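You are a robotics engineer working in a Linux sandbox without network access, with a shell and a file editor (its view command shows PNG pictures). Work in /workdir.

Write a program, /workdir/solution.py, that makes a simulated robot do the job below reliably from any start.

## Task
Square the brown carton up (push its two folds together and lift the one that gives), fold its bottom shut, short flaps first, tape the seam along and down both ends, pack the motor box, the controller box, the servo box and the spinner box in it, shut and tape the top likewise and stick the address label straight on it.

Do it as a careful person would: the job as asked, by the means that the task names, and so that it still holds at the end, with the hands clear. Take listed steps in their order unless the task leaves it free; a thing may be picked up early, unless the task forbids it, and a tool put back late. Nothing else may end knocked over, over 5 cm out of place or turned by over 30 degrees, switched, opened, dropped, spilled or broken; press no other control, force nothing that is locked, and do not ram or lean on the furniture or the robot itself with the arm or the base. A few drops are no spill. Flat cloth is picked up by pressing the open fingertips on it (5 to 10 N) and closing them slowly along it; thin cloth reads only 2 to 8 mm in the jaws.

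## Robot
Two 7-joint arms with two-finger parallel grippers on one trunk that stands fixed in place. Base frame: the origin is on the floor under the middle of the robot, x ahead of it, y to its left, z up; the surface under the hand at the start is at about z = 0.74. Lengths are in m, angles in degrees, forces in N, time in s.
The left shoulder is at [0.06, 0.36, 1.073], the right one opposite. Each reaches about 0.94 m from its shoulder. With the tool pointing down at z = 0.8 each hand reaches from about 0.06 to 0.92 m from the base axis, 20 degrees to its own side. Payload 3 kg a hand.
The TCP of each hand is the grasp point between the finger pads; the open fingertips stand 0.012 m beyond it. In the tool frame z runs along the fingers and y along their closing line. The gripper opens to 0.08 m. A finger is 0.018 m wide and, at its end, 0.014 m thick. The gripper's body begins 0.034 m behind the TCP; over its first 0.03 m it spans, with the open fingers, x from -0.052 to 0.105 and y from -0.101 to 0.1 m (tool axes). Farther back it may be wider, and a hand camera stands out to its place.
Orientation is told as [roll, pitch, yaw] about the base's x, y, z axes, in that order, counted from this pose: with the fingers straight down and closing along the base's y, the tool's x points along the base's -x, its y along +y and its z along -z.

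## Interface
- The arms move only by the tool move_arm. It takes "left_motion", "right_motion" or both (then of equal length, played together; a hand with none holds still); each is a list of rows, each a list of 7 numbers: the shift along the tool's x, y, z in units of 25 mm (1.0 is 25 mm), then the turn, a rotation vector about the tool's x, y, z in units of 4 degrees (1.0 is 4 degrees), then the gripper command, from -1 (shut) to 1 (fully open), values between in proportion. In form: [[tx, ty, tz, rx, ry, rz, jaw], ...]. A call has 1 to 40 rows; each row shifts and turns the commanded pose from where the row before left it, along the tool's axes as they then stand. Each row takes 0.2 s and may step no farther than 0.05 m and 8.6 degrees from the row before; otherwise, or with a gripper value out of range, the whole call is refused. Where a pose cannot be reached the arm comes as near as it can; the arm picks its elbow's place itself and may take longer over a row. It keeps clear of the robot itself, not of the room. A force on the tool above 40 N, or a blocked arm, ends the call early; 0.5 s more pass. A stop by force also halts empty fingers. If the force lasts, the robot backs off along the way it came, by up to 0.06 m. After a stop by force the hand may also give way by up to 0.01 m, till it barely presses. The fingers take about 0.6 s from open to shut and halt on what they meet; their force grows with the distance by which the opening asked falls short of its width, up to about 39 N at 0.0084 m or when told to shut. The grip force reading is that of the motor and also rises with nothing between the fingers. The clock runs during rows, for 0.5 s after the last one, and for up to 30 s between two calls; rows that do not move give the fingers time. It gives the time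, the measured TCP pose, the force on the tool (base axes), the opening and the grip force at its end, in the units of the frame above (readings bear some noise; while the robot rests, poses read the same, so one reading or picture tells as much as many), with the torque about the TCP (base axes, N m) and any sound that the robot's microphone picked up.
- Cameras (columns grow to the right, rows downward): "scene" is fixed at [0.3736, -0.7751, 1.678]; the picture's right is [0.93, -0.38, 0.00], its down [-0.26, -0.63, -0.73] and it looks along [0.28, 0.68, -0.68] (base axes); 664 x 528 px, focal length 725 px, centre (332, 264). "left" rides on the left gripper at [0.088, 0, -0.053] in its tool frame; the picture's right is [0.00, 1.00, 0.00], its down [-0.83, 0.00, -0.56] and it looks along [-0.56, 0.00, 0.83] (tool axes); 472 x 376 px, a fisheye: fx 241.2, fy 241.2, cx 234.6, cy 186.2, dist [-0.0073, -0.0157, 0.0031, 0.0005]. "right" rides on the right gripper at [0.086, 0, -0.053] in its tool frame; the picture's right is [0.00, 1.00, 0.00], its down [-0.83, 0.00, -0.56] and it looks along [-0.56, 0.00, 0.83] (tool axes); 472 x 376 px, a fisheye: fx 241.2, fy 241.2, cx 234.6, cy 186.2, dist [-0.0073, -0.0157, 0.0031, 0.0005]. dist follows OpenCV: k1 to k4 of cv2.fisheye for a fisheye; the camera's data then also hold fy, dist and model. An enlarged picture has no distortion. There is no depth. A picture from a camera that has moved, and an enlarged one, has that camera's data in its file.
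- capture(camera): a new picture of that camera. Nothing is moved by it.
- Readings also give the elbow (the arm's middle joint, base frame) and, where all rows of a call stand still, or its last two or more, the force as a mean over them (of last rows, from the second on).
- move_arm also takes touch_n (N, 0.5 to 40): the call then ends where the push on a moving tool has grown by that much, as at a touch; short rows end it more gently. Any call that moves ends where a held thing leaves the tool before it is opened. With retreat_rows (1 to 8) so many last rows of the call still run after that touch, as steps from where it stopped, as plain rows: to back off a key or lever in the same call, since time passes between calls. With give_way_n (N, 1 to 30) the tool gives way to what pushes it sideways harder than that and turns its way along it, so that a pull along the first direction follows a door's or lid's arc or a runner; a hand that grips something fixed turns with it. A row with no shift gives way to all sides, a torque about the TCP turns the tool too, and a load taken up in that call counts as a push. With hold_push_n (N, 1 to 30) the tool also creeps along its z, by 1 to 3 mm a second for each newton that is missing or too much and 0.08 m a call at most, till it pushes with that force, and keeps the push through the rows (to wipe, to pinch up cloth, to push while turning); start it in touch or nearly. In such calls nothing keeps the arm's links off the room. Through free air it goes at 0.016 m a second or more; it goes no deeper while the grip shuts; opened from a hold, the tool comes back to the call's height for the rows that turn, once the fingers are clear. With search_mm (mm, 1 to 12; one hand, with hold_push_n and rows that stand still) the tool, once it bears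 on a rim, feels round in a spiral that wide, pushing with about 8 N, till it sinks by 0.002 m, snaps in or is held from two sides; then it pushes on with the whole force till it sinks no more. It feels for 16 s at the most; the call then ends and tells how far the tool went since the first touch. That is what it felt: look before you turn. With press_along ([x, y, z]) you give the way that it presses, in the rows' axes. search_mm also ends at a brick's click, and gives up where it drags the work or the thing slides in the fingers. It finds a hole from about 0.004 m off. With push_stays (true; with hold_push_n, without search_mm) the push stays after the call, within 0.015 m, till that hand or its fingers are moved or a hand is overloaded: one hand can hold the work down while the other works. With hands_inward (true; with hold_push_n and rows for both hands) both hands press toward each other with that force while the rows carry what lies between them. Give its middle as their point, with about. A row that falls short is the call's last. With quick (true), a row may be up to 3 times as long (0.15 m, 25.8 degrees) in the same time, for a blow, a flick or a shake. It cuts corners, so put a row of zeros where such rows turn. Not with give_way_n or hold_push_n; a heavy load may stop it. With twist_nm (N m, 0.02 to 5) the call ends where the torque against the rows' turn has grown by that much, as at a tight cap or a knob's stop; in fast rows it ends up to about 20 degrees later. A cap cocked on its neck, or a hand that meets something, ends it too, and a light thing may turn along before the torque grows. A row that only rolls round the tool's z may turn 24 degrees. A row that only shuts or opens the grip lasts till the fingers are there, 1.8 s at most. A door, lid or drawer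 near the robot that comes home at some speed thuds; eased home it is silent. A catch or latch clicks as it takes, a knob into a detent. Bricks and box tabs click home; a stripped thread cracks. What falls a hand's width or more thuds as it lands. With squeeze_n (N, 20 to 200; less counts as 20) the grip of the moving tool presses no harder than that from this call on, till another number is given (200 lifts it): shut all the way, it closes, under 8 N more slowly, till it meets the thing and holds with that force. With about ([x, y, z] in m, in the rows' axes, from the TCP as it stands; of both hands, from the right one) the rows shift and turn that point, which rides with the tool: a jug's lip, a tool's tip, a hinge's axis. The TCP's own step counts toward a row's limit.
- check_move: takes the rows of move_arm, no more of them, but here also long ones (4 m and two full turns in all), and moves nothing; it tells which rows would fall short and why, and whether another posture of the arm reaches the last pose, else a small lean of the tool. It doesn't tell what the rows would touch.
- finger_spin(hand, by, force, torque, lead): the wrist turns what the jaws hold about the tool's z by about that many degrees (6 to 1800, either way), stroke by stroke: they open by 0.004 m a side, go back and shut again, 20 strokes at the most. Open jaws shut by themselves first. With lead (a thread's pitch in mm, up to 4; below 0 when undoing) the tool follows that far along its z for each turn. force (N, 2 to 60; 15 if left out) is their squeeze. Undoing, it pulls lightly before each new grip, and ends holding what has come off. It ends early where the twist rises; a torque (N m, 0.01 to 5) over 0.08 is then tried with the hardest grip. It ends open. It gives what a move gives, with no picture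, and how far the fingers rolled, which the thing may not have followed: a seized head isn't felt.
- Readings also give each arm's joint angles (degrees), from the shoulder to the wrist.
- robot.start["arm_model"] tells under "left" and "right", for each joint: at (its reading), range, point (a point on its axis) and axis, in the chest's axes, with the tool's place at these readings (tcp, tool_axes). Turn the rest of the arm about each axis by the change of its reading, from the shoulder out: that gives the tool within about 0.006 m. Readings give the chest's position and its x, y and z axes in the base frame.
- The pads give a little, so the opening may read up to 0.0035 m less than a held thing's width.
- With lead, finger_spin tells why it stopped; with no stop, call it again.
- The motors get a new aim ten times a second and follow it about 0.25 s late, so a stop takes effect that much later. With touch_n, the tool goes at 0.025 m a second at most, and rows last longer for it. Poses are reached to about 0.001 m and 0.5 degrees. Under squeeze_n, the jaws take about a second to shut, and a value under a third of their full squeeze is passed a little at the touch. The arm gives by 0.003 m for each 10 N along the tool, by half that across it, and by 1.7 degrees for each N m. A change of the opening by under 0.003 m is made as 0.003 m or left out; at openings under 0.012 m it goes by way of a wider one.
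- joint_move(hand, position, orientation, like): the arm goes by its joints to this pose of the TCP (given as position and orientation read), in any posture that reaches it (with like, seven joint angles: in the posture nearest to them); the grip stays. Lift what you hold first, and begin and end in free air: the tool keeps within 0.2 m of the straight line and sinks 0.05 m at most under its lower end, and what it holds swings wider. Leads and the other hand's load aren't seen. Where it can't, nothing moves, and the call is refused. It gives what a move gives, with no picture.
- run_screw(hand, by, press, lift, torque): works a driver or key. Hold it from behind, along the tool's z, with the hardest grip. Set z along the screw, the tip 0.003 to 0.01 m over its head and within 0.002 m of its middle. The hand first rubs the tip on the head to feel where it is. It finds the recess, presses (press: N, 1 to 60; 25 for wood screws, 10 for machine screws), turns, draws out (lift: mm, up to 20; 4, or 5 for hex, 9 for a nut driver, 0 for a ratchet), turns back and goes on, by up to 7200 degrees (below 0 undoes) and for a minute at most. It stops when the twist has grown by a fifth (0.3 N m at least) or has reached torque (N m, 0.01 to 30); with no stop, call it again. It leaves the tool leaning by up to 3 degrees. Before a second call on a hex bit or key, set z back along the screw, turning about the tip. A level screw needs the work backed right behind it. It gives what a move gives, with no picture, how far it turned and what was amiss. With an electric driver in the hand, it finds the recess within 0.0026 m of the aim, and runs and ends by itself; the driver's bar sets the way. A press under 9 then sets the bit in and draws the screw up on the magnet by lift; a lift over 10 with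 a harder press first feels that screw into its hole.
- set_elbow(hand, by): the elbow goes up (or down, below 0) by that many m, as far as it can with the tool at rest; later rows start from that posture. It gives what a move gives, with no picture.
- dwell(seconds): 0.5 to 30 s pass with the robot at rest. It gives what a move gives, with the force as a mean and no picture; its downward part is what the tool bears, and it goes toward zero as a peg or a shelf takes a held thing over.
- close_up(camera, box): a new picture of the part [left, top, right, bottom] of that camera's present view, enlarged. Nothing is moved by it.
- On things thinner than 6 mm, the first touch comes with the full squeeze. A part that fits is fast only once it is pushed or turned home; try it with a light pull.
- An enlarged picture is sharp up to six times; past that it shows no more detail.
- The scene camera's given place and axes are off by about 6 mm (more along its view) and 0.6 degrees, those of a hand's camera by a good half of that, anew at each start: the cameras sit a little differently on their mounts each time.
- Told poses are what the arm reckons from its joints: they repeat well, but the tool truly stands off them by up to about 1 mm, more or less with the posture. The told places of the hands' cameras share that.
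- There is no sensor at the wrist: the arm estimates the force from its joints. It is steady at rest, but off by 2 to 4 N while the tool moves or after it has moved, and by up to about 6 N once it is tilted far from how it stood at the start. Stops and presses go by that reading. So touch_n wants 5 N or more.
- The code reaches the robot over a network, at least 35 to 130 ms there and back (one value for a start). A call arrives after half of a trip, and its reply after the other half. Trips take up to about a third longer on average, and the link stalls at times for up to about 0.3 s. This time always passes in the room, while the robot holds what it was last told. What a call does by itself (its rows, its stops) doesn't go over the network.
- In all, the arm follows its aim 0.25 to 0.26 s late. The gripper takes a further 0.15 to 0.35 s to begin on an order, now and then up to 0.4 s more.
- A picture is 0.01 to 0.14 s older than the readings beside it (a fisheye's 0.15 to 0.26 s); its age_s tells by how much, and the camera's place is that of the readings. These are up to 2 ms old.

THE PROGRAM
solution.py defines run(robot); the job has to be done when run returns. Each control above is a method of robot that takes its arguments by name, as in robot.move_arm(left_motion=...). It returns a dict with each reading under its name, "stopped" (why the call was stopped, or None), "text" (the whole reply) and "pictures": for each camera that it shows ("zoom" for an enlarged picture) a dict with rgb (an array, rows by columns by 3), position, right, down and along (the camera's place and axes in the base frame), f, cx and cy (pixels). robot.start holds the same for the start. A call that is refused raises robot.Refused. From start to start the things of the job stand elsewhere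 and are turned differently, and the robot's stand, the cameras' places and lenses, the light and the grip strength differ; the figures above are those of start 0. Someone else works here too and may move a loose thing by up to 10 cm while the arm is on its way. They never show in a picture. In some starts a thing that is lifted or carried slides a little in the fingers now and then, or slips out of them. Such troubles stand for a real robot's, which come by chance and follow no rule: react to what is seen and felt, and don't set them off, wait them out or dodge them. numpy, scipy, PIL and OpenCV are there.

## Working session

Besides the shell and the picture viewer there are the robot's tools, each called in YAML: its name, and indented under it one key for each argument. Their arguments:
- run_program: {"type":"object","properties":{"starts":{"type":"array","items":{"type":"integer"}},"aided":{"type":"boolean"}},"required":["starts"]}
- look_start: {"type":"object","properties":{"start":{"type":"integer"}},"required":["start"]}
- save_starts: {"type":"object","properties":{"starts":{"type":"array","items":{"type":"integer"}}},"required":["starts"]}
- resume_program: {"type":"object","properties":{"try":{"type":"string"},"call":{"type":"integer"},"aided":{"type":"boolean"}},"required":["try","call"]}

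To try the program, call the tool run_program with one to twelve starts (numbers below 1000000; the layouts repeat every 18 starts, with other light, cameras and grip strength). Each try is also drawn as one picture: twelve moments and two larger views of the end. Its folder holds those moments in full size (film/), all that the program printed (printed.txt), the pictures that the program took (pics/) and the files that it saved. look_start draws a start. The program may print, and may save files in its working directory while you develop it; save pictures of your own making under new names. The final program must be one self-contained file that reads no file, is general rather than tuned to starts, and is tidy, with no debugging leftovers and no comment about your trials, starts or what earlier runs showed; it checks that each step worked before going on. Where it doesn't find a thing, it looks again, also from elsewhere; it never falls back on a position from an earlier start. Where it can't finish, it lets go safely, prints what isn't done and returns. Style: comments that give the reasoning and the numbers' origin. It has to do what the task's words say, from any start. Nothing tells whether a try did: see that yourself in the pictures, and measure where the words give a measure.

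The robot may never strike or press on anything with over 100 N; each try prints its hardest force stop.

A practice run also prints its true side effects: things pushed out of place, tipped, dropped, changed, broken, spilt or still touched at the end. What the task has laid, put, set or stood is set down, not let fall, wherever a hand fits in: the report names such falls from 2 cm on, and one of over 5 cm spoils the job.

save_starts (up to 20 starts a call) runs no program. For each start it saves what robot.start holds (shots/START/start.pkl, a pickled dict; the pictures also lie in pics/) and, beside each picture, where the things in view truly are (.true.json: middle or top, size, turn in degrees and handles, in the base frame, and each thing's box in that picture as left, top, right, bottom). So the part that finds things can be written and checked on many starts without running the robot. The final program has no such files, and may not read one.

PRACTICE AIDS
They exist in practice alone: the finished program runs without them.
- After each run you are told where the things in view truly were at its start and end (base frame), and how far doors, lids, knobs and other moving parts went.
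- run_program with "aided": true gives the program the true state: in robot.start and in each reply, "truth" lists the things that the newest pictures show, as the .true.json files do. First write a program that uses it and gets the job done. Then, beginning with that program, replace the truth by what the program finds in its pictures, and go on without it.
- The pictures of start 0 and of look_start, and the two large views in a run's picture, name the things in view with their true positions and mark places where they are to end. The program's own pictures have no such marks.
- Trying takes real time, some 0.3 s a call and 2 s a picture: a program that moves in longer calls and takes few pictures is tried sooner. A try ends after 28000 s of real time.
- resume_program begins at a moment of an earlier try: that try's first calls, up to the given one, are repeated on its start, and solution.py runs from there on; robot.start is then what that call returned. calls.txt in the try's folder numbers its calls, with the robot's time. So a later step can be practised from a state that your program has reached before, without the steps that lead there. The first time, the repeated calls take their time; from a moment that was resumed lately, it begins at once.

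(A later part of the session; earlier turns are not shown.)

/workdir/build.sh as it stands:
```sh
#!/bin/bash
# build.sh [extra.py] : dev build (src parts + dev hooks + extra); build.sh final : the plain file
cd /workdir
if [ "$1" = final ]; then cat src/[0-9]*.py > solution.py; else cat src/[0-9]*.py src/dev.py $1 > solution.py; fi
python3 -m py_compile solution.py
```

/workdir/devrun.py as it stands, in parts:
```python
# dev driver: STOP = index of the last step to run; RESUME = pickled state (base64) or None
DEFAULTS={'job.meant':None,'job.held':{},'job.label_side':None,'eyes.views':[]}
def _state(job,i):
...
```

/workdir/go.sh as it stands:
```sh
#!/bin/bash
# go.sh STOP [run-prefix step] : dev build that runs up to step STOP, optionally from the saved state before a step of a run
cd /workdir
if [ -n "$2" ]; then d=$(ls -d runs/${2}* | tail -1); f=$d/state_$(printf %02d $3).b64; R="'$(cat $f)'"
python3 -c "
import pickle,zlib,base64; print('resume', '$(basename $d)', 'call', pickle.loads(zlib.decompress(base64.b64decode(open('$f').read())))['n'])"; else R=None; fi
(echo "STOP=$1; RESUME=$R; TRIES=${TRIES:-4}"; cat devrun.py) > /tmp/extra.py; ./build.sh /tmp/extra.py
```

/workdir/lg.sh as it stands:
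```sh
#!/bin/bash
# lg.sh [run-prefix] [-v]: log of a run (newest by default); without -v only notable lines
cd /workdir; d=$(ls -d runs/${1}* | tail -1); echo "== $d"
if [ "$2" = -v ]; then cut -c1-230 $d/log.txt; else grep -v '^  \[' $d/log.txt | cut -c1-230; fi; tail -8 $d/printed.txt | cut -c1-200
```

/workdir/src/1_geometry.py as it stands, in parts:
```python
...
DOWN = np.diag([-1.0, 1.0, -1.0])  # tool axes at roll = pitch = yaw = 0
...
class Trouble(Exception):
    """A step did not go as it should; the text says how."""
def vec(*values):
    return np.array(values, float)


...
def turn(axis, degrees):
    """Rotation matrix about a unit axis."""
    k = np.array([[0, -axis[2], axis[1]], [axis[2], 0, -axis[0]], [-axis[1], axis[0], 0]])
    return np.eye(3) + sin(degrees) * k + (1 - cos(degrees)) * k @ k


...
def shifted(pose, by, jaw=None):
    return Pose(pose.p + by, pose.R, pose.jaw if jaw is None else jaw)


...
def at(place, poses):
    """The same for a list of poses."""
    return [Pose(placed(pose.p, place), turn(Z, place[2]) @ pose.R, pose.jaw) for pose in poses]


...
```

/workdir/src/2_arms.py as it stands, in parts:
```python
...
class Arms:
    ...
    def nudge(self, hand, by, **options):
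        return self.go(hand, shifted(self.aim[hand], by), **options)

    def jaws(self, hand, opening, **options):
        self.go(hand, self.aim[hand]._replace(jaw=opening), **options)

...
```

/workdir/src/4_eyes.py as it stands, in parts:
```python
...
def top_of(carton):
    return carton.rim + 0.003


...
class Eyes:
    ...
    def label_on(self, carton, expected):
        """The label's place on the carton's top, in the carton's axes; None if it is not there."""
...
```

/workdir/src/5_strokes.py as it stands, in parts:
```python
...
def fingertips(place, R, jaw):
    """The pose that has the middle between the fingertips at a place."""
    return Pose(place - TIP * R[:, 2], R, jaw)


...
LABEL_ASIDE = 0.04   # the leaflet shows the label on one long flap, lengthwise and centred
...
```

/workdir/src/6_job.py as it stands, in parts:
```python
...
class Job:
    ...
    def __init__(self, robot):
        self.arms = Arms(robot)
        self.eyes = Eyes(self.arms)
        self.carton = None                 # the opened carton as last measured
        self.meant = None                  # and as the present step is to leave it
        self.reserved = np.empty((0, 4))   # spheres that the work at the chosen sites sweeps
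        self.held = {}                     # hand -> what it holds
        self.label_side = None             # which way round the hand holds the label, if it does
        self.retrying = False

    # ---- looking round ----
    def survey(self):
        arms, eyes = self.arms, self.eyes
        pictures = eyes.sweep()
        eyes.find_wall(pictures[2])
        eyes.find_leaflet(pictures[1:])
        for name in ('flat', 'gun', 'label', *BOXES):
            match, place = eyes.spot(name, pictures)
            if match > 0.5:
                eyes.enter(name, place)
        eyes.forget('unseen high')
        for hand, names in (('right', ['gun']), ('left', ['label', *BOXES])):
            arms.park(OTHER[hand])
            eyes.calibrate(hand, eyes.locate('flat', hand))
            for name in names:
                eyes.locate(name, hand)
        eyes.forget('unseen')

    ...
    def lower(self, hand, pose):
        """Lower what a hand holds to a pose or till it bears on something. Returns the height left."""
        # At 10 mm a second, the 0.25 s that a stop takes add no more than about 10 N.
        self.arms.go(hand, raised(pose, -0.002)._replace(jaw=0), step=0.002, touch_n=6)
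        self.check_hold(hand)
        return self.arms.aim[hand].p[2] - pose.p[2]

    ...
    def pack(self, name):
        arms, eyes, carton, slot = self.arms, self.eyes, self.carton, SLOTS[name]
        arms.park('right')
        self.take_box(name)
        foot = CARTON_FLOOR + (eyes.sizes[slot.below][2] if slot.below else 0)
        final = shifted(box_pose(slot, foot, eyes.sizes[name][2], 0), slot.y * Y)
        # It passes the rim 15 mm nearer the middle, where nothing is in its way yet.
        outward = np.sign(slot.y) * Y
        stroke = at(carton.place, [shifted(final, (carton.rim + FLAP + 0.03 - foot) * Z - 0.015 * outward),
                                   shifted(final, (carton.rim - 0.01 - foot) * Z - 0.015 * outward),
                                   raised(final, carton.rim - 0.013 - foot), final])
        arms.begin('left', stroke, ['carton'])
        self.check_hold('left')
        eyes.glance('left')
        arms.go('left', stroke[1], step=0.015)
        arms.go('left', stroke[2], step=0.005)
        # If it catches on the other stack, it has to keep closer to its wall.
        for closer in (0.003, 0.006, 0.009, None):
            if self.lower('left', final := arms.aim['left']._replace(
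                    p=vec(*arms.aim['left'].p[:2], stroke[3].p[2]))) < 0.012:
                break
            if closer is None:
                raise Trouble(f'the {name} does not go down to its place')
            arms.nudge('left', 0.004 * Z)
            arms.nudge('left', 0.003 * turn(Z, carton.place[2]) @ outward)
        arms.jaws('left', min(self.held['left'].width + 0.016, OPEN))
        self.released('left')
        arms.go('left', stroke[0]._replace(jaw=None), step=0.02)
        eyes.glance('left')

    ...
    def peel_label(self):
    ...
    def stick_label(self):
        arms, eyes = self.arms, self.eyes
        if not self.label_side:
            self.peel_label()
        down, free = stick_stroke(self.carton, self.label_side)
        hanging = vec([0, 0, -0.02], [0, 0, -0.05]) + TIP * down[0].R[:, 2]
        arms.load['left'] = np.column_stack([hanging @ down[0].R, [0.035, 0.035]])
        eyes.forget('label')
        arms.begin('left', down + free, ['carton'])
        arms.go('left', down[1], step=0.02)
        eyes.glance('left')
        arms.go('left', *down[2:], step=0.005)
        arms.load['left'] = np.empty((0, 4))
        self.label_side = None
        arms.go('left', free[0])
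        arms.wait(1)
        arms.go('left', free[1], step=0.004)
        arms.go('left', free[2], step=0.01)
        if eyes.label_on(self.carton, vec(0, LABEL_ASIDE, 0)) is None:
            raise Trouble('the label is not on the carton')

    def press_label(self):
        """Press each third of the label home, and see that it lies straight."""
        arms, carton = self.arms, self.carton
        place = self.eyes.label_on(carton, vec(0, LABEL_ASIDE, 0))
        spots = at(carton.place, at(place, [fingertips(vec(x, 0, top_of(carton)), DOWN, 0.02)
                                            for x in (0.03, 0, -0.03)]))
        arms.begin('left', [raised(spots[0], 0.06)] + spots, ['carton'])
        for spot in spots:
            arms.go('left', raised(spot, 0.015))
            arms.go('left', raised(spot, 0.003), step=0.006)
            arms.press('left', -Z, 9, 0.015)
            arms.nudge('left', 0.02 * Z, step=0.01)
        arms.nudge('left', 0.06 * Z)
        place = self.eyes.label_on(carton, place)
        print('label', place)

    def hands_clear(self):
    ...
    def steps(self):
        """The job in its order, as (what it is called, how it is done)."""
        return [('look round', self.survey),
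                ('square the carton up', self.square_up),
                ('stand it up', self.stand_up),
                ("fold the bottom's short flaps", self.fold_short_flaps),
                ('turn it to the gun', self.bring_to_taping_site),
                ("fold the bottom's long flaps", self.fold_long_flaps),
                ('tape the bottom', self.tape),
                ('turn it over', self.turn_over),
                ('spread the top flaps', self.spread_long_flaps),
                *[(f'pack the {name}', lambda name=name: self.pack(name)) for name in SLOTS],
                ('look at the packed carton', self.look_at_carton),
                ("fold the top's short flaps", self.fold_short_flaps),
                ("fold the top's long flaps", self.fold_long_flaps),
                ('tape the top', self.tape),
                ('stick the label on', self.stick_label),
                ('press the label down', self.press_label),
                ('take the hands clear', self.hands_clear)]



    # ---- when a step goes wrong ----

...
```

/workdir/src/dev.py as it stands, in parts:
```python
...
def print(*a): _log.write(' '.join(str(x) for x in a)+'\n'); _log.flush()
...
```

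View /workdir/runs/063_start15/film.png

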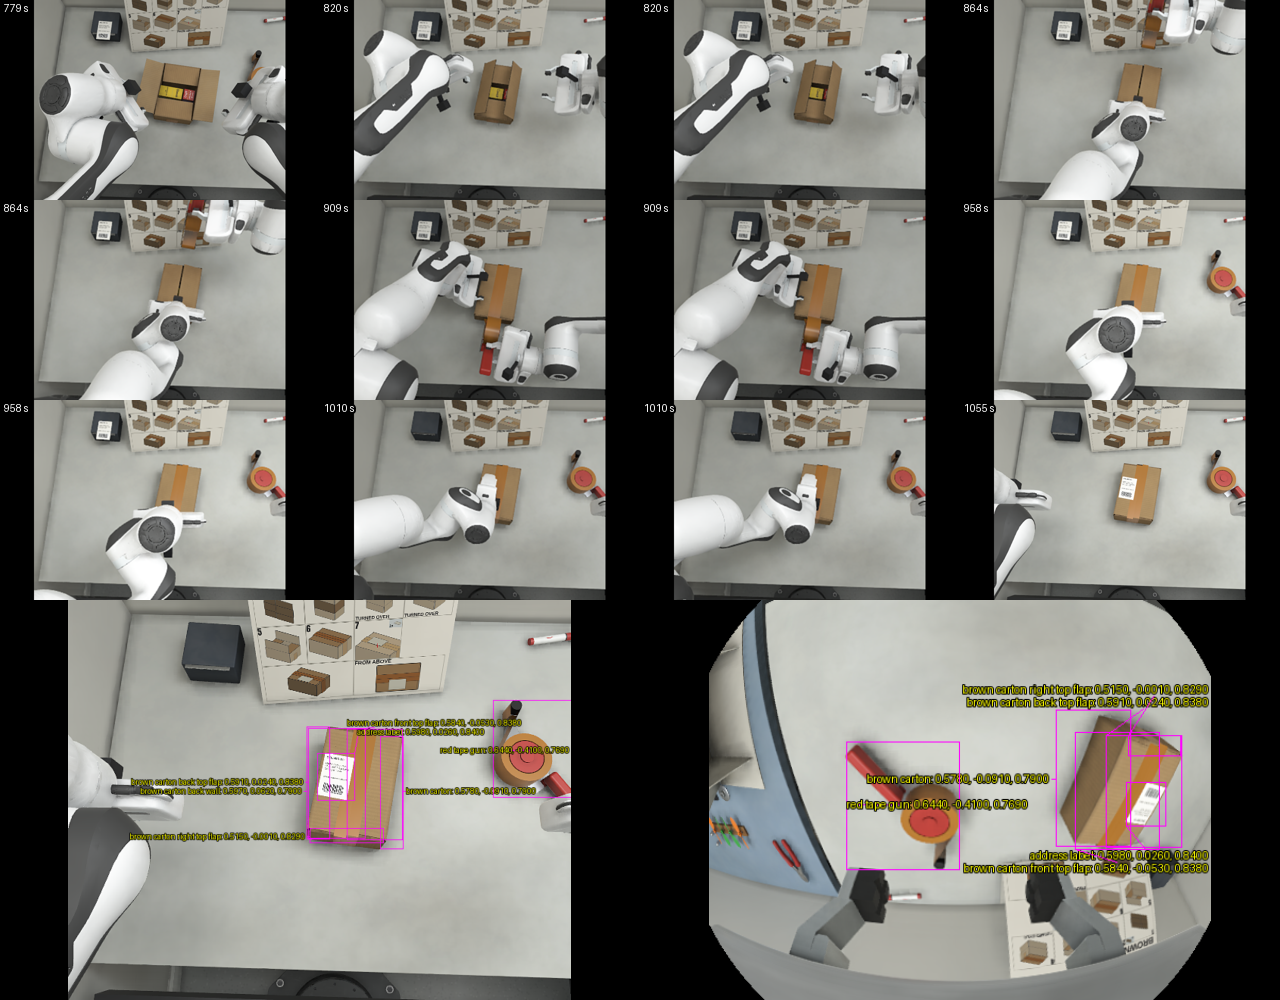

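```bash
cd /workdir && python3 - <<'E'
import re
p='src/6_job.py'; s=open(p).read()
s=s.replace("""        self.label_side = None             # which way round the hand holds the label, if it does
""","""        self.label_side = None             # which way round the hand holds the label, if it does
        self.label = None                  # the label's place on the carton, once it is there
""")
s=s.replace("""        arms, eyes = self.arms, self.eyes
        if not self.label_side:
            self.peel_label()
        down, free""","""        arms, eyes = self.arms, self.eyes
        if not self.label_side:
            if self.retrying and self.label_is_on():
                return
            self.peel_label()
        down, free""")
s=s.replace("""        if eyes.label_on(self.carton, vec(0, LABEL_ASIDE, 0)) is None:
            raise Trouble('the label is not on the carton')
""","""        if not self.label_is_on():
            raise Trouble('the label is not on the carton')

    def label_is_on(self):
        self.label = self.eyes.label_on(self.carton, vec(0, LABEL_ASIDE, 0))
        return self.label is not None
""")
s=s.replace("""        place = self.eyes.label_on(carton, vec(0, LABEL_ASIDE, 0))
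        spots = at(carton.place, at(place, [fingertips(vec(x, 0, top_of(carton)), DOWN, 0.02)
                                            for x in (0.03, 0, -0.03)]))""","""        if self.retrying and not self.label_is_on():
            raise Trouble('the label is not on the carton')
        spots = at(carton.place, at(self.label, [fingertips(vec(x, 0, top_of(carton)), DOWN, 0.02)
                                                 for x in (0.03, 0, -0.03)]))""")
s=s.replace("""        place = self.eyes.label_on(carton, place)
        print('label', place)
""","""        if not self.label_is_on():
            raise Trouble('the label has come off')
        if abs(self.label[2]) > 5:
            print(f'The label lies askew by {abs(self.label[2]):.0f} degrees.')
""")
s=s.replace("""                ('take the hands clear', self.hands_clear)]



""","""                ('take the hands clear', self.hands_clear)]

""")
old=s[s.index("        # If it catches on the other stack"):s.index("        arms.jaws('left', min(self.held['left'].width")]
new="""        # If it catches on the other stack, it has to keep closer to its wall.
        for closer in (0, 0.003, 0.006, 0.009):
            if closer:
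                arms.nudge('left', 0.004 * Z)
                arms.nudge('left', 0.003 * turn(Z, carton.place[2]) @ outward)
            if self.lower('left', at(carton.place, [shifted(final, closer * outward)])[0]) < 0.012:
                break
        else:
            raise Trouble(f'the {name} does not go down to its place')
"""
s=s.replace(old,new)
open(p,'w').write(s)
E
sed -i "s/^DEFAULTS={/DEFAULTS={'job.label':None,/" devrun.py; ./go.sh 19
```

```text
(no output)
```

run_program:
  starts: [0,1,2,3,4,8]
  aided: true

```text
start 0: the program ran to its end; ended at 788 s after 536 calls; force stops 0; side effects: none; picture: runs/064_start0/film.png
truly, at the start (base frame, m): brown carton middle [0.661, -0.049, 0.742], turned 121.0 degrees; motor box middle [0.622, 0.332, 0.759], turned -71.0 degrees; brown carton inside top [0.697, -0.027, 0.818], turned 121.0 degrees; controller box middle [0.751, 0.358, 0.752], turned 114.0 degrees; servo box middle [0.784, 0.177, 0.755], turned 156.0 degrees; spinner box middle [0.814, 0.092, 0.76], turned 107.0 degrees; address label middle [0.888, 0.305, 0.815], turned -100.0 degrees; brown carton left top flap middle [0.608, -0.122, 0.748], turned to 0.0 degrees (shut 90.0, open 0.0); brown carton front top flap middle [0.587, -0.094, 0.742], turned to 0.0 degrees (shut 90.0, open 0.0); brown carton left wall middle [0.679, -0.079, 0.748], turned to 2.0 degrees (shut 90.0, open 0.0); brown carton back top flap middle [0.509, 0.034, 0.751], turned to 0.0 degrees (shut 90.0, open 0.0); brown carton left bottom flap middle [0.75, -0.037, 0.748], turned to 0.0 degrees (shut 90.0, open 0.0); brown carton front bottom flap middle [0.735, -0.004, 0.742], turned to 0.0 degrees (shut 90.0, open 0.0); brown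 carton back wall middle [0.583, 0.079, 0.751], turned to 178.0 degrees (shut 90.0, open 0.0); brown carton right top flap middle [0.494, 0.066, 0.744], turned to -0.0 degrees (shut 90.0, open 0.0); red tape gun middle [0.62, -0.385, 0.769], turned -1.0 degrees
truly, at the end (base frame, m): brown carton middle [0.58, -0.088, 0.79], turned 169.0 degrees; motor box middle [0.597, 0.015, 0.763], turned -10.0 degrees; controller box middle [0.597, 0.014, 0.794], turned 169.0 degrees; servo box middle [0.784, 0.177, 0.755], turned 156.0 degrees; spinner box middle [0.814, 0.092, 0.76], turned 107.0 degrees; address label middle [0.888, 0.305, 0.815], turned -100.0 degrees; brown carton front top flap middle [0.573, -0.125, 0.847], turned to -76.2 degrees (shut 90.0, open 0.0); brown carton back top flap middle [0.61, 0.1, 0.848], turned to -74.6 degrees (shut 90.0, open 0.0); red tape gun middle [0.608, -0.429, 0.769], turned 14.0 degrees; brown carton right top flap middle [0.482, 0.009, 0.872], turned to -0.0 degrees (shut 90.0, open 0.0); brown carton back wall middle [0.603, 0.064, 0.79], turned to 92.6 degrees (shut 90.0, open 0.0); brown carton right wall middle [0.482, 0.009, 0.79], turned to 87.4 degrees (shut 90.0, open 0.0)
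truly, parts that move: brown carton left top flap turns from 90 (shut) to 0 (open) degrees: 0 at the start, 0 to 0 on the way, 0 at the end; brown carton front top flap turns from 90 (shut) to 0 (open) degrees: 0 at the start, -139.5 to 1.4 on the way, -76.2 at the end; brown carton left wall turns from 90 (shut) to 0 (open) degrees: 2 at the start, 2 to 127.6 on the way, 87.4 at the end; brown carton back top flap turns from 90 (shut) to 0 (open) degrees: 0 at the start, -136.3 to 2 on the way, -74.6 at the end; brown carton left bottom flap turns from 90 (shut) to 0 (open) degrees: 0 at the start, 0 to 162 on the way, 92.3 at the end; brown carton front bottom flap turns from 90 (shut) to 0 (open) degrees: 0 at the start, 0 to 90.7 on the way, 90.3 at the end; brown carton back wall turns from 90 (shut) to 0 (open) degrees: 178 at the start, 52.4 to 178 on the way, 92.6 at the end; brown carton right top flap turns from 90 (shut) to 0 (open) degrees: -0 at the start, -0 to -0 on the way, -0 at the end

start 1: the program ran to its end; ended at 607 s after 453 calls; force stops 2, the hardest at 40 N; side effects: none; picture: runs/064_start1/film.png
truly, at the start (base frame, m): brown carton middle [0.453, 0.005, 0.742], turned 142.0 degrees; motor box middle [0.493, 0.244, 0.759], turned 53.0 degrees; brown carton inside top [0.479, 0.038, 0.818], turned 142.0 degrees; controller box middle [0.606, 0.38, 0.752], turned -117.0 degrees; servo box middle [0.684, 0.104, 0.755], turned 122.0 degrees; spinner box middle [0.748, 0.284, 0.76], turned 115.0 degrees; address label middle [0.867, 0.295, 0.815], turned -59.0 degrees; brown carton left wall middle [0.481, -0.017, 0.748], turned to 2.0 degrees (shut 90.0, open 0.0); brown carton left top flap middle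 [0.43, -0.082, 0.748], turned to 0.0 degrees (shut 90.0, open 0.0); brown carton left bottom flap middle [0.532, 0.048, 0.748], turned to 0.0 degrees (shut 90.0, open 0.0); brown carton back bottom flap middle [0.389, 0.165, 0.751], turned to 0.0 degrees (shut 90.0, open 0.0); brown carton front top flap middle [0.4, -0.063, 0.742], turned to 0.0 degrees (shut 90.0, open 0.0); brown carton front bottom flap middle [0.507, 0.072, 0.742], turned to 0.0 degrees (shut 90.0, open 0.0); leaflet middle [0.918, -0.047, 0.873], turned -92.0 degrees; brown carton back wall middle [0.336, 0.097, 0.751], turned to 178.0 degrees (shut 90.0, open 0.0); red tape gun middle [0.622, -0.437, 0.769], turned -12.0 degrees
truly, at the end (base frame, m): brown carton middle [0.374, -0.048, 0.864], turned -82.0 degrees; motor box middle [0.493, 0.244, 0.759], turned 53.0 degrees; brown carton inside top [0.45, -0.038, 0.906], turned -82.0 degrees; controller box middle [0.606, 0.38, 0.752], turned -117.0 degrees; servo box middle [0.68, 0.129, 0.755], turned 122.0 degrees; spinner box middle [0.748, 0.284, 0.76], turned 115.0 degrees; address label middle [0.867, 0.295, 0.815], turned -59.0 degrees; brown carton right bottom flap middle [0.462, -0.116, 0.899], turned to 104.7 degrees (shut 90.0, open 0.0); brown carton right wall middle [0.465, -0.152, 0.864], turned to 87.3 degrees (shut 90.0, open 0.0); brown carton front bottom flap middle [0.373, -0.048, 0.95], turned to -1.3 degrees (shut 90.0, open 0.0); brown carton back bottom flap middle [0.528, -0.035, 0.95], turned to -1.3 degrees (shut 90.0, open 0.0); brown carton left wall middle [0.436, 0.069, 0.864], turned to 87.3 degrees (shut 90.0, open 0.0); brown carton left bottom flap middle [0.439, 0.033, 0.899], turned to 104.6 degrees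 (shut 90.0, open 0.0); brown carton right top flap middle [0.465, -0.152, 0.782], turned to 0.0 degrees (shut 90.0, open 0.0); brown carton back wall middle [0.527, -0.035, 0.864], turned to 92.7 degrees (shut 90.0, open 0.0); red tape gun middle [0.622, -0.437, 0.769], turned -12.0 degrees
truly, parts that move: brown carton left wall turns from 90 (shut) to 0 (open) degrees: 2 at the start, 2 to 127.3 on the way, 87.3 at the end; brown carton left top flap turns from 90 (shut) to 0 (open) degrees: 0 at the start, 0 to 0 on the way, 0 at the end; brown carton left bottom flap turns from 90 (shut) to 0 (open) degrees: 0 at the start, 0 to 172 on the way, 104.6 at the end; brown carton back bottom flap turns from 90 (shut) to 0 (open) degrees: 0 at the start, -12.1 to 0.1 on the way, -1.3 at the end; brown carton front top flap turns from 90 (shut) to 0 (open) degrees: 0 at the start, 0 to 0.3 on the way, 0.3 at the end; brown carton front bottom flap turns from 90 (shut) to 0 (open) degrees: 0 at the start, -1.4 to 0.1 on the way, -1.3 at the end; brown carton back wall turns from 90 (shut) to 0 (open) degrees: 178 at the start, 52.7 to 178 on the way, 92.7 at the end; brown carton back top flap turns from 90 (shut) to 0 (open) degrees: 0 at the start, -10.2 to 1.3 on the way, -0.2 at the end

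start 2: the program ran to its end; ended at 547 s after 399 calls; force stops 0; side effects: none; picture: runs/064_start2/film.png
truly, at the start (base frame, m): motor box middle [0.718, 0.281, 0.759], turned 69.0 degrees; brown carton inside top [0.587, 0.1, 0.818], turned -155.0 degrees; controller box middle [0.512, 0.359, 0.752], turned -147.0 degrees; servo box middle [0.736, 0.4, 0.755], turned -24.0 degrees; spinner box middle [0.604, 0.267, 0.76], turned -110.0 degrees; address label middle [0.864, 0.293, 0.815], turned -97.0 degrees; brown carton left top flap middle [0.672, 0.002, 0.748], turned to 0.0 degrees (shut 90.0, open 0.0); brown carton front top flap middle [0.642, -0.016, 0.742], turned to 0.0 degrees (shut 90.0, open 0.0); brown carton left wall middle [0.637, 0.077, 0.748], turned to 2.0 degrees (shut 90.0, open 0.0); brown carton back top flap middle [0.507, -0.08, 0.751], turned to 0.0 degrees (shut 90.0, open 0.0); brown carton back wall middle [0.47, -0.002, 0.751], turned to 178.0 degrees (shut 90.0, open 0.0); brown carton right top flap middle [0.473, -0.092, 0.744], turned to -0.0 degrees (shut 90.0, open 0.0); brown carton left bottom flap middle [0.602, 0.151, 0.748], turned to 0.0 degrees (shut 90.0, open 0.0); brown carton front bottom flap middle [0.568, 0.14, 0.742], turned to 0.0 degrees (shut 90.0, open 0.0); brown carton right wall middle [0.438, -0.018, 0.744], turned to 2.0 degrees (shut 90.0, open 0.0); brown carton back bottom flap middle [0.433, 0.076, 0.751], turned to 0.0 degrees (shut 90.0, open 0.0)
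truly, at the end (base frame, m): motor box middle [0.718, 0.281, 0.759], turned 69.0 degrees; brown carton inside top [0.41, 0.086, 0.818], turned -101.0 degrees; controller box middle [0.512, 0.359, 0.752], turned -147.0 degrees; servo box middle [0.736, 0.4, 0.755], turned -24.0 degrees; spinner box middle [0.604, 0.267, 0.76], turned -110.0 degrees; address label middle [0.864, 0.293, 0.815], turned -97.0 degrees; brown carton left bottom flap middle [0.379, 0.141, 0.787], turned to 0.0 degrees (shut 90.0, open 0.0); brown carton left wall middle [0.46, 0.126, 0.787], turned to 34.1 degrees (shut 90.0, open 0.0); red tape gun middle [0.618, -0.339, 0.769], turned 1.0 degrees; brown carton back top flap middle [0.512, -0.06, 0.83], turned to 0.1 degrees (shut 90.0, open 0.0); brown carton right top flap middle [0.499, -0.108, 0.784], turned to -0.1 degrees (shut 90.0, open 0.0); brown carton left top flap middle [0.541, 0.11, 0.787], turned to 0.0 degrees (shut 90.0, open 0.0); brown carton back wall middle [0.428, -0.044, 0.83], turned to 145.9 degrees (shut 90.0, open 0.0); brown carton right wall middle [0.418, -0.092, 0.784], turned to 34.1 degrees (shut 90.0, open 0.0); brown carton back bottom flap middle [0.343, -0.028, 0.83], turned to 0.0 degrees (shut 90.0, open 0.0); brown carton right bottom flap middle [0.337, -0.077, 0.784], turned to -0.1 degrees (shut 90.0, open 0.0)
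truly, parts that move: brown carton left top flap turns from 90 (shut) to 0 (open) degrees: 0 at the start, 0 to 0 on the way, 0 at the end; brown carton front top flap turns from 90 (shut) to 0 (open) degrees: 0 at the start, 0 to 1 on the way, 0.8 at the end; brown carton left wall turns from 90 (shut) to 0 (open) degrees: 2 at the start, 2 to 130.8 on the way, 34.1 at the end; brown carton back top flap turns from 90 (shut) to 0 (open) degrees: 0 at the start, 0 to 0.1 on the way, 0.1 at the end; brown carton back wall turns from 90 (shut) to 0 (open) degrees: 178 at the start, 49.2 to 178 on the way, 145.9 at the end; brown carton right top flap turns from 90 (shut) to 0 (open) degrees: -0 at the start, -0.1 to -0 on the way, -0.1 at the end; brown carton left bottom flap turns from 90 (shut) to 0 (open) degrees: 0 at the start, 0 to 0 on the way, 0 at the end; brown carton front bottom flap turns from 90 (shut) to 0 (open) degrees: 0 at the start, 0 to 0.4 on the way, 0.4 at the end

start 3: the program ran to its end; ended at 701 s after 445 calls; force stops 0; side effects: none; picture: runs/064_start3/film.png
truly, at the start (base frame, m): motor box middle [0.65, 0.242, 0.759], turned -59.0 degrees; brown carton inside top [0.594, 0.047, 0.818], turned -119.0 degrees; controller box middle [0.481, 0.228, 0.752], turned 159.0 degrees; servo box middle [0.716, 0.462, 0.755], turned -64.0 degrees; spinner box middle [0.671, 0.333, 0.76], turned 46.0 degrees; address label middle [0.84, 0.385, 0.815], turned -94.0 degrees; brown carton back bottom flap middle [0.483, -0.063, 0.751], turned to 0.0 degrees (shut 90.0, open 0.0); brown carton right bottom flap middle [0.47, -0.096, 0.744], turned to -0.0 degrees (shut 90.0, open 0.0); brown carton back wall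 middle [0.559, -0.105, 0.751], turned to 178.0 degrees (shut 90.0, open 0.0); brown carton right wall middle [0.542, -0.136, 0.744], turned to 2.0 degrees (shut 90.0, open 0.0); brown carton left bottom flap middle [0.575, 0.097, 0.748], turned to 0.0 degrees (shut 90.0, open 0.0); brown carton front bottom flap middle [0.555, 0.068, 0.742], turned to 0.0 degrees (shut 90.0, open 0.0); brown carton back top flap middle [0.635, -0.146, 0.751], turned to 0.0 degrees (shut 90.0, open 0.0); brown carton right top flap middle [0.615, -0.175, 0.744], turned to -0.0 degrees (shut 90.0, open 0.0); brown carton left wall middle [0.648, 0.058, 0.748], turned to 2.0 degrees (shut 90.0, open 0.0); brown carton front top flap middle [0.707, -0.014, 0.742], turned to 0.0 degrees (shut 90.0, open 0.0)
truly, at the end (base frame, m): brown carton middle [0.577, -0.082, 0.864], turned -9.0 degrees; motor box middle [0.65, 0.242, 0.759], turned -59.0 degrees; brown carton inside top [0.589, -0.006, 0.906], turned -9.0 degrees; controller box middle [0.481, 0.228, 0.752], turned 159.0 degrees; servo box middle [0.716, 0.462, 0.755], turned -64.0 degrees; spinner box middle [0.671, 0.333, 0.76], turned 46.0 degrees; address label middle [0.84, 0.385, 0.815], turned -94.0 degrees; brown carton front bottom flap middle [0.583, -0.044, 0.912], turned to 90.4 degrees (shut 90.0, open 0.0); brown carton back bottom flap middle [0.601, 0.031, 0.912], turned to 90.5 degrees (shut 90.0, open 0.0); brown carton back wall middle [0.607, 0.069, 0.864], turned to 92.6 degrees (shut 90.0, open 0.0); brown carton left bottom flap middle [0.518, 0.003, 0.901], turned to 100.4 degrees (shut 90.0, open 0.0); red tape gun middle [0.652, -0.413, 0.786], turned 0.0 degrees; brown carton left wall middle [0.482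, 0.011, 0.864], turned to 87.4 degrees (shut 90.0, open 0.0); brown carton front top flap middle [0.577, -0.082, 0.778], turned to 0.3 degrees (shut 90.0, open 0.0); brown carton back top flap middle [0.607, 0.067, 0.778], turned to 1.9 degrees (shut 90.0, open 0.0)
truly, parts that move: brown carton back bottom flap turns from 90 (shut) to 0 (open) degrees: 0 at the start, -0.2 to 90.7 on the way, 90.5 at the end; brown carton right bottom flap turns from 90 (shut) to 0 (open) degrees: -0 at the start, -0 to 167.3 on the way, 97.2 at the end; brown carton back wall turns from 90 (shut) to 0 (open) degrees: 178 at the start, 51.5 to 178 on the way, 92.6 at the end; brown carton right wall turns from 90 (shut) to 0 (open) degrees: 2 at the start, 2 to 128.5 on the way, 87.4 at the end; brown carton left bottom flap turns from 90 (shut) to 0 (open) degrees: 0 at the start, 0 to 172 on the way, 100.4 at the end; brown carton front bottom flap turns from 90 (shut) to 0 (open) degrees: 0 at the start, 0 to 90.7 on the way, 90.4 at the end; brown carton back top flap turns from 90 (shut) to 0 (open) degrees: 0 at the start, 0 to 2 on the way, 1.9 at the end; brown carton right top flap turns from 90 (shut) to 0 (open) degrees: -0 at the start, -0 to -0 on the way, -0 at the end

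start 4: the program ran to its end; ended at 661 s after 442 calls; force stops 0; side effects: none; picture: runs/064_start4/film.png
truly, at the start (base frame, m): motor box middle [0.642, 0.247, 0.759], turned -56.0 degrees; brown carton inside top [0.567, 0.052, 0.818], turned -116.0 degrees; controller box middle [0.504, 0.298, 0.752], turned -170.0 degrees; servo box middle [0.77, 0.236, 0.755], turned -74.0 degrees; spinner box middle [0.677, 0.378, 0.76], turned 49.0 degrees; address label middle [0.945, 0.222, 0.815], turned -80.0 degrees; brown carton back top flap middle [0.617, -0.139, 0.751], turned to 0.0 degrees (shut 90.0, open 0.0); brown carton right top flap middle [0.598, -0.169, 0.744], turned to -0.0 degrees (shut 90.0, open 0.0); brown carton back wall middle [0.539, -0.101, 0.751], turned to 178.0 degrees (shut 90.0, open 0.0); brown carton right wall middle [0.524, -0.133, 0.744], turned to 2.0 degrees (shut 90.0, open 0.0); brown carton back bottom flap middle [0.462, -0.063, 0.751], turned to 0.0 degrees (shut 90.0, open 0.0); brown carton right bottom flap middle [0.45, -0.097, 0.744], turned to -0.0 degrees (shut 90.0, open 0.0); brown carton front top flap middle [0.683, -0.005, 0.742], turned to 0.0 degrees (shut 90.0, open 0.0); brown carton left top flap middle [0.695, 0.028, 0.748], turned to 0.0 degrees (shut 90.0, open 0.0); brown carton left wall middle [0.621, 0.065, 0.748], turned to 2.0 degrees (shut 90.0, open 0.0); brown carton left bottom flap middle [0.547, 0.101, 0.748], turned to 0.0 degrees (shut 90.0, open 0.0)
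truly, at the end (base frame, m): brown carton middle [0.582, -0.091, 0.79], turned 170.0 degrees; motor box middle [0.599, 0.016, 0.763], turned -10.0 degrees; controller box middle [0.504, 0.298, 0.752], turned -170.0 degrees; servo box middle [0.77, 0.236, 0.755], turned -74.0 degrees; spinner box middle [0.677, 0.378, 0.76], turned 49.0 degrees; address label middle [0.945, 0.222, 0.815], turned -80.0 degrees; brown carton front top flap middle [0.576, -0.128, 0.848], turned to -75.2 degrees (shut 90.0, open 0.0); brown carton back top flap middle [0.609, 0.098, 0.848], turned to -75.5 degrees (shut 90.0, open 0.0); brown carton right top flap middle [0.483, 0.004, 0.872], turned to -0.0 degrees (shut 90.0, open 0.0); red tape gun middle [0.682, -0.396, 0.769], turned 22.0 degrees; brown carton back wall middle [0.603, 0.061, 0.79], turned to 92.6 degrees (shut 90.0, open 0.0)
truly, parts that move: brown carton back top flap turns from 90 (shut) to 0 (open) degrees: 0 at the start, -137.7 to 1.9 on the way, -75.5 at the end; brown carton right top flap turns from 90 (shut) to 0 (open) degrees: -0 at the start, -0 to -0 on the way, -0 at the end; brown carton back wall turns from 90 (shut) to 0 (open) degrees: 178 at the start, 48.2 to 178 on the way, 92.6 at the end; brown carton right wall turns from 90 (shut) to 0 (open) degrees: 2 at the start, 2 to 131.8 on the way, 87.4 at the end; brown carton back bottom flap turns from 90 (shut) to 0 (open) degrees: 0 at the start, -0.1 to 90.6 on the way, 90.4 at the end; brown carton right bottom flap turns from 90 (shut) to 0 (open) degrees: -0 at the start, -0 to 172 on the way, 97.1 at the end; brown carton front top flap turns from 90 (shut) to 0 (open) degrees: 0 at the start, -137.1 to 1.9 on the way, -75.2 at the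 end; brown carton left top flap turns from 90 (shut) to 0 (open) degrees: 0 at the start, 0 to 0 on the way, 0 at the end

start 8: the program ran to its end; ended at 152 s after 116 calls; force stops 0; side effects: none; picture: runs/064_start8/film.png
truly, at the start (base frame, m): brown carton middle [0.654, 0.02, 0.742], turned -85.0 degrees; motor box middle [0.651, 0.214, 0.759], turned -144.0 degrees; brown carton inside top [0.612, 0.017, 0.818], turned -85.0 degrees; controller box middle [0.634, 0.334, 0.752], turned 117.0 degrees; servo box middle [0.609, 0.429, 0.755], turned 112.0 degrees; spinner box middle [0.778, 0.22, 0.76], turned 163.0 degrees; address label middle [0.782, 0.378, 0.815], turned -103.0 degrees; brown carton front bottom flap middle [0.568, 0.013, 0.742], turned to 0.0 degrees (shut 90.0, open 0.0); brown carton back bottom flap middle [0.58, -0.136, 0.751], turned to 0.0 degrees (shut 90.0, open 0.0); brown carton left bottom flap middle [0.569, 0.049, 0.748], turned to 0.0 degrees (shut 90.0, open 0.0); brown carton right bottom flap middle [0.587, -0.171, 0.744], turned to -0.0 degrees (shut 90.0, open 0.0); brown carton back wall middle [0.666, -0.129, 0.751], turned to 178.0 degrees (shut 90.0, open 0.0); brown carton left wall middle [0.651, 0.055, 0.748], turned to 2.0 degrees (shut 90.0, open 0.0); brown carton left top flap middle [0.733, 0.062, 0.748], turned to 0.0 degrees (shut 90.0, open 0.0); brown carton front top flap middle [0.74, 0.027, 0.742], turned to 0.0 degrees (shut 90.0, open 0.0); red tape gun middle [0.6, -0.31, 0.769], turned -2.0 degrees
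truly, at the end (base frame, m): brown carton middle [0.654, 0.02, 0.742], turned -85.0 degrees; motor box middle [0.651, 0.214, 0.759], turned -144.0 degrees; brown carton inside top [0.612, 0.017, 0.818], turned -85.0 degrees; controller box middle [0.634, 0.334, 0.752], turned 117.0 degrees; servo box middle [0.609, 0.429, 0.755], turned 112.0 degrees; spinner box middle [0.778, 0.22, 0.76], turned 163.0 degrees; address label middle [0.782, 0.378, 0.815], turned -103.0 degrees; red tape gun middle [0.6, -0.31, 0.769], turned -2.0 degrees; brown carton right bottom flap middle [0.587, -0.171, 0.744], turned to -0.0 degrees (shut 90.0, open 0.0); brown carton back bottom flap middle [0.58, -0.136, 0.751], turned to 0.0 degrees (shut 90.0, open 0.0)
truly, parts that move: brown carton front bottom flap turns from 90 (shut) to 0 (open) degrees: 0 at the start, 0 to 0 on the way, 0 at the end; brown carton back bottom flap turns from 90 (shut) to 0 (open) degrees: 0 at the start, 0 to 0 on the way, 0 at the end; brown carton left bottom flap turns from 90 (shut) to 0 (open) degrees: 0 at the start, 0 to 0 on the way, 0 at the end; brown carton right bottom flap turns from 90 (shut) to 0 (open) degrees: -0 at the start, -0 to -0 on the way, -0 at the end; brown carton back wall turns from 90 (shut) to 0 (open) degrees: 178 at the start, 178 to 178 on the way, 178 at the end; brown carton left wall turns from 90 (shut) to 0 (open) degrees: 2 at the start, 2 to 2 on the way, 2 at the end; brown carton left top flap turns from 90 (shut) to 0 (open) degrees: 0 at the start, 0 to 0 on the way, 0 at the end; brown carton front top flap turns from 90 (shut) to 0 (open) degrees: 0 at the start, 0 to 0 on the way, 0 at the end
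```

```bash
cd /workdir; for s in 0 1 2; do ./lg.sh 064_start$s | cut -c1-170 | grep -v '^spot.* 0\.[89]\|^mount\|^wall' ; done
```

```text
== runs/064_start0
== 0 look round (after call 0, t=0.0, real 0)
== 1 square the carton up (after call 73, t=91.5, real 44)
carton 0.82 [  0.455  -0.067 -98.255] sh19 [-0. -0.] [0. 0.] err 1.1,0.2,-0.3 true lw70 [0, 0, 0, 0, 0, 0, 0, 0]
== 2 stand it up (after call 159, t=210.5, real 100)
carton 0.91 [  0.455  -0.066 -95.085] sh8 [-0. -0.] [ 0. -0.] err 1.3,1.3,-0.1 true lw82 [0, 0, 0, 0, 0, 0, 0, 1]
== 3 fold the bottom's short flaps (after call 185, t=255.4, real 124)
carton 0.92 [  0.456  -0.066 -97.273] sh3 [98. 98.] [0. 0.] err 1.4,-0.0,0.7 true lw87 [112, 112, 0, 0, 0, 0, 1, 1]
== 4 turn it to the gun (after call 204, t=286.7, real 141)
carton 0.88 [  0.591  -0.018 -11.429] sh2 [98. 98.] [0. 0.] err 0.9,0.4,-0.4 true lw87 [107, 107, 0, 0, 0, 0, 0, 1]
== 5 fold the bottom's long flaps (after call 219, t=309.9, real 154)
carton 0.78 [  0.591  -0.018 -11.551] sh3 [98. 98.] [44. 49.] err 1.0,-0.1,0.4 true lw87 [101, 99, 54, 53, 0, 0, 1, 0]
== 6 tape the bottom (after call 240, t=357.8, real 174)
[253]m R 575,-401,903 F-1,0,-0 w0 q-4,10,-0,134,0,36,-4 STOP stopped in row 7 (right hand): the held thing left the tool; the commanded pose is now the measured one |  gu
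Trouble: stopped in row 7 (right hand): the held thing left the tool; the commanded pose is now the measured one.
carton 0.91 [  0.591  -0.017 -11.547] sh3 [98. 98.] [54. 50.] err 0.9,0.1,0.5 true lw87 [101, 99, 54, 53, 0, 0, 1, 0]
[286]m R 729,-49,1056 F4,1,-4 w22  heard: rip | kb=90 kt=0 C=572,-91,864,y-11,t90
[287]m R 729,-49,1094 F3,3,-8 w22  heard: rip | 
[289]m R 758,-53,1102 F-0,2,1 w22  heard: rip | 
[290]m R 716,-45,1102 F-0,4,2 w22  heard: rip | 
[297]m R 553,-13,1103 F-0,4,-4 w22  heard: rip, rip, rip | kb=91
[300]m R 294,39,951 F-7,4,-3 w22  heard: rip | 
[309]m R 307,39,1151 F-2,3,-5 w22  heard: snap | 
carton 0.92 [  0.591  -0.012 -10.553] sh3 [98. 98.] [86. 83.] err 0.4,0.1,0.4 true lw87 [100, 98, 91, 90, 0, 0, 2, 0]
untaped []
== 7 turn it over (after call 339, t=502.6, real 264)
carton 0.93 [  0.592  -0.011 -10.965] sh-3 [-0. -0.] [ 0. -0.] err 0.2,0.6,0.0 true lw87 [97, 93, 90, 90, 0, 0, 1, 0]
== 8 spread the top flaps (after call 363, t=548.9, real 286)
carton 0.90 [  0.592  -0.012 -10.918] sh-3 [0. 0.] [-74. -76.] err 0.2,-0.1,0.1 true lw87 [97, 92, 90, 90, 0, 0, -75, -76]
== 9 pack the motor box (after call 386, t=586.6, real 303)
== 10 pack the controller box (after call 415, t=630.1, real 325)
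== 11 pack the servo box (after call 444, t=669.0, real 344)
MOVED? left blue
Trouble: the servo box has been moved.
carton 0.89 [  0.592  -0.012 -10.749] sh-3 [0. 0.] [-74. -76.] err 0.1,0.1,0.3 true lw87 [97, 92, 90, 90, 0, 0, -75, -76]
MOVED? left blue
Trouble: the servo box has been moved.
carton 0.89 [  0.592  -0.012 -10.788] sh-3 [0. 0.] [-74. -76.] err 0.3,0.4,0.2 true lw87 [97, 92, 90, 90, 0, 0, -75, -76]
MOVED? left blue
Trouble: the servo box has been moved.
carton 0.89 [  0.592  -0.012 -10.727] sh-3 [0. 0.] [-74. -76.] err 0.2,0.1,0.3 true lw87 [97, 92, 90, 90, 0, 0, -75, -76]
MOVED? left blue
Trouble: the servo box has been moved.
FAILED Trouble('4 attempts have failed') 
END 536 788.4 real 408
== runs/064_start1
== 0 look round (after call 0, t=0.0, real 0)
== 1 square the carton up (after call 70, t=93.0, real 44)
Trouble: the flat carton does not follow the hand.
Trouble: the flat carton does not follow the hand.
carton 0.89 [  0.444  -0.044 -91.81 ] sh19 [-0. -0.] [0. 0.] err -0.3,0.5,0.2 true lw71 [0, 0, 0, 0, 0, 0, 0, 0]
== 2 stand it up (after call 305, t=387.1, real 190)
carton 0.93 [  0.444  -0.042 -85.276] sh28 [-0. -0.] [-0.  0.] err 0.5,1.2,-0.3 true lw62 [0, 0, 0, 0, 0, 0, 1, 0]
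== 3 fold the bottom's short flaps (after call 332, t=433.2, real 211)
carton 0.92 [  0.446  -0.04  -85.844] sh3 [98. 98.] [ 0. -0.] err 1.2,0.1,0.2 true lw87 [109, 109, 0, -1, 0, 0, 1, 0]
== 4 turn it to the gun (after call 351, t=466.1, real 225)
[363]m L 684,104,784 F-0,-0,-1 w34  the left forearm leant on something, up to 8 N | 
[364]m L 684,104,785 F-1,0,-1 w34  the left forearm leant on something, up to 15 N | 
[365]m L 686,104,785 F-0,0,-1 w34  the left forearm leant on something, up to 24 N | C=368,-42,865,y-86,t90
[366]m L 687,104,785 F-1,-0,-1 w34  the left forearm leant on something, up to 34 N | kb=-2 C=368,-42,864,y-86,t90
[367]m L 688,103,786 F-1,-1,-1 w34 q22,45,0,96,0,38,-35 STOP stopped in row 1 (left hand): the arm was blocked (forearm on something outside); the commanded pose is now t
Trouble: stopped in row 1 (left hand): the arm was blocked (forearm on something outside); the commanded pose is now the measured one.
[368]m L 688,102,979 F1,1,-2 w34  the left forearm leant on something, up to 7 N | kb=-1 C=367,-42,864,y-86,t90
carton 0.88 [  0.446  -0.04  -85.615] sh3 [98. 98.] [ 0. -0.] err 1.6,0.3,0.4 true lw87 [107, 108, -1, -1, 0, 0, 1, 0]
[387]m L 685,103,786 F-1,0,1 w34  the left forearm leant on something, up to 11 N | lb=107
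[388]m L 686,103,786 F-1,1,1 w34  the left forearm leant on something, up to 23 N | C=368,-42,865,y-86,t90
[389]m L 687,103,786 F-1,1,0 w34  the left forearm leant on something, up to 32 N | kb=-1 C=367,-42,864,y-86,t90
[390]m L 688,102,787 F-1,1,0 w34 q21,45,2,96,-2,38,-34 STOP stopped in row 1 (left hand): the arm was blocked (forearm on something outside); the commanded pose is now th
Trouble: stopped in row 1 (left hand): the arm was blocked (forearm on something outside); the commanded pose is now the measured one.
[391]m L 688,102,979 F0,-1,-1 w34  the left forearm leant on something, up to 7 N | 
carton 0.89 [  0.445  -0.04  -85.501] sh3 [98. 98.] [ 0. -0.] err 1.3,0.2,0.5 true lw87 [107, 107, -1, -1, 0, 0, 1, 0]
[410]m L 685,104,785 F-0,2,0 w34  the left forearm leant on something, up to 10 N | kb=0 lb=106 rb=106 C=368,-42,864,y-86,t90
[411]m L 686,104,785 F-0,1,-0 w34  the left forearm leant on something, up to 19 N | kb=-1 C=368,-42,865,y-86,t90
[412]m L 687,104,785 F-0,1,-0 w34  the left forearm leant on something, up to 28 N | kb=-2 C=367,-42,864,y-86,t90
[413]m L 688,103,785 F-1,0,-1 w34  the left forearm leant on something, up to 37 N | 
[414]m L 687,104,782 F2,0,6 w33  the left forearm leant on something, up to 38 N | kb=-12 kt=-10 C=354,-43,864,y-86,t90
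[415]m L 701,143,783 F-0,-1,-0 w34 q18,45,0,96,0,39,-39 STOP stopped in row 5 (left hand): the force on the tool passed its limit at 40 N (the readings are from after the
Trouble: stopped in row 5 (left hand): the force on the tool passed its limit at 40 N (the readings are from after the stop); the commanded pose is now the measured one.
[416]m L 699,144,979 F1,0,-2 w34  the left forearm leant on something, up to 8 N | kb=-1 lb=105 rb=105 C=374,-48,864,y-82,t90
carton 0.91 [  0.452  -0.041 -81.836] sh3 [98. 98.] [ 0. -0.] err 1.0,0.5,0.2 true lw87 [105, 105, -1, -1, 0, 0, 0, 0]
[444]m L 678,144,782 F-0,1,1 w34 q-13,51,36,99,-41,44,-194 STOP stopped in row 4 (left hand): the force on the tool passed its limit at 40 N (the readings are from after 
Trouble: stopped in row 4 (left hand): the force on the tool passed its limit at 40 N (the readings are from after the stop); the commanded pose is now the measured one.
FAILED Trouble('4 attempts have failed') 
END 453 607.2 real 285
== runs/064_start2
== 0 look round (after call 0, t=0.0, real 0)
== 1 square the carton up (after call 68, t=88.9, real 44)
carton 0.92 [  0.45   -0.035 -96.385] sh13 [ 0. -0.] [0. 0.] err 0.2,0.5,0.6 true lw76 [0, 0, 0, 0, 0, 0, 0, 0]
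== 2 stand it up (after call 155, t=209.7, real 100)
carton 0.28 [  0.432  -0.039 -99.259] sh22 [ 0. -0.] [0. 0.] err -7.2,-55.9,1.7 true lw34 [0, 0, 0, 0, 0, 0, 0, 1]
carton 0.36 [   0.428   -0.037 -101.61 ] sh25 [ 0. -0.] [0. 0.] err -11.0,-53.7,-0.6 true lw34 [0, 0, 0, 0, 0, 0, 0, 1]
carton 0.36 [   0.429   -0.037 -101.889] sh26 [ 0. -0.] [0. 0.] err -10.9,-53.6,-0.9 true lw34 [0, 0, 0, 0, 0, 0, 0, 1]
Trouble: the carton is not to be found as it was left.
carton 0.27 [  0.432  -0.039 -99.225] sh22 [ 0. -0.] [0. 0.] err -7.3,-55.9,1.8 true lw34 [0, 0, 0, 0, 0, 0, 0, 1]
carton 0.36 [   0.429   -0.037 -101.732] sh25 [ 0. -0.] [0. 0.] err -11.0,-53.5,-0.7 true lw34 [0, 0, 0, 0, 0, 0, 0, 1]
carton 0.34 [   0.428   -0.036 -101.946] sh26 [ 0. -0.] [0. 0.] err -11.1,-53.4,-0.9 true lw34 [0, 0, 0, 0, 0, 0, 0, 1]
Trouble: the carton is not to be found as it was left.
carton 0.26 [  0.432  -0.039 -99.222] sh22 [ 0. -0.] [0. 0.] err -7.1,-55.7,1.8 true lw34 [0, 0, 0, 0, 0, 0, 0, 1]
carton 0.35 [   0.429   -0.037 -101.669] sh25 [ 0. -0.] [0. 0.] err -10.9,-54.0,-0.7 true lw34 [0, 0, 0, 0, 0, 0, 0, 1]
carton 0.35 [   0.428   -0.036 -101.816] sh26 [ 0. -0.] [0. 0.] err -11.1,-53.2,-0.8 true lw34 [0, 0, 0, 0, 0, 0, 0, 1]
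Trouble: the carton is not to be found as it was left.
carton 0.28 [  0.432  -0.039 -99.272] sh22 [ 0. -0.] [0. 0.] err -7.6,-55.9,1.7 true lw34 [0, 0, 0, 0, 0, 0, 0, 1]
carton 0.36 [   0.429   -0.037 -101.708] sh25 [ 0. -0.] [0. 0.] err -10.9,-53.5,-0.7 true lw34 [0, 0, 0, 0, 0, 0, 0, 1]
carton 0.37 [   0.428   -0.036 -101.805] sh26 [ 0. -0.] [0. 0.] err -11.4,-53.3,-0.8 true lw34 [0, 0, 0, 0, 0, 0, 0, 1]
Trouble: the carton is not to be found as it was left.
FAILED Trouble('4 attempts have failed') 
END 399 546.5 real 265
```

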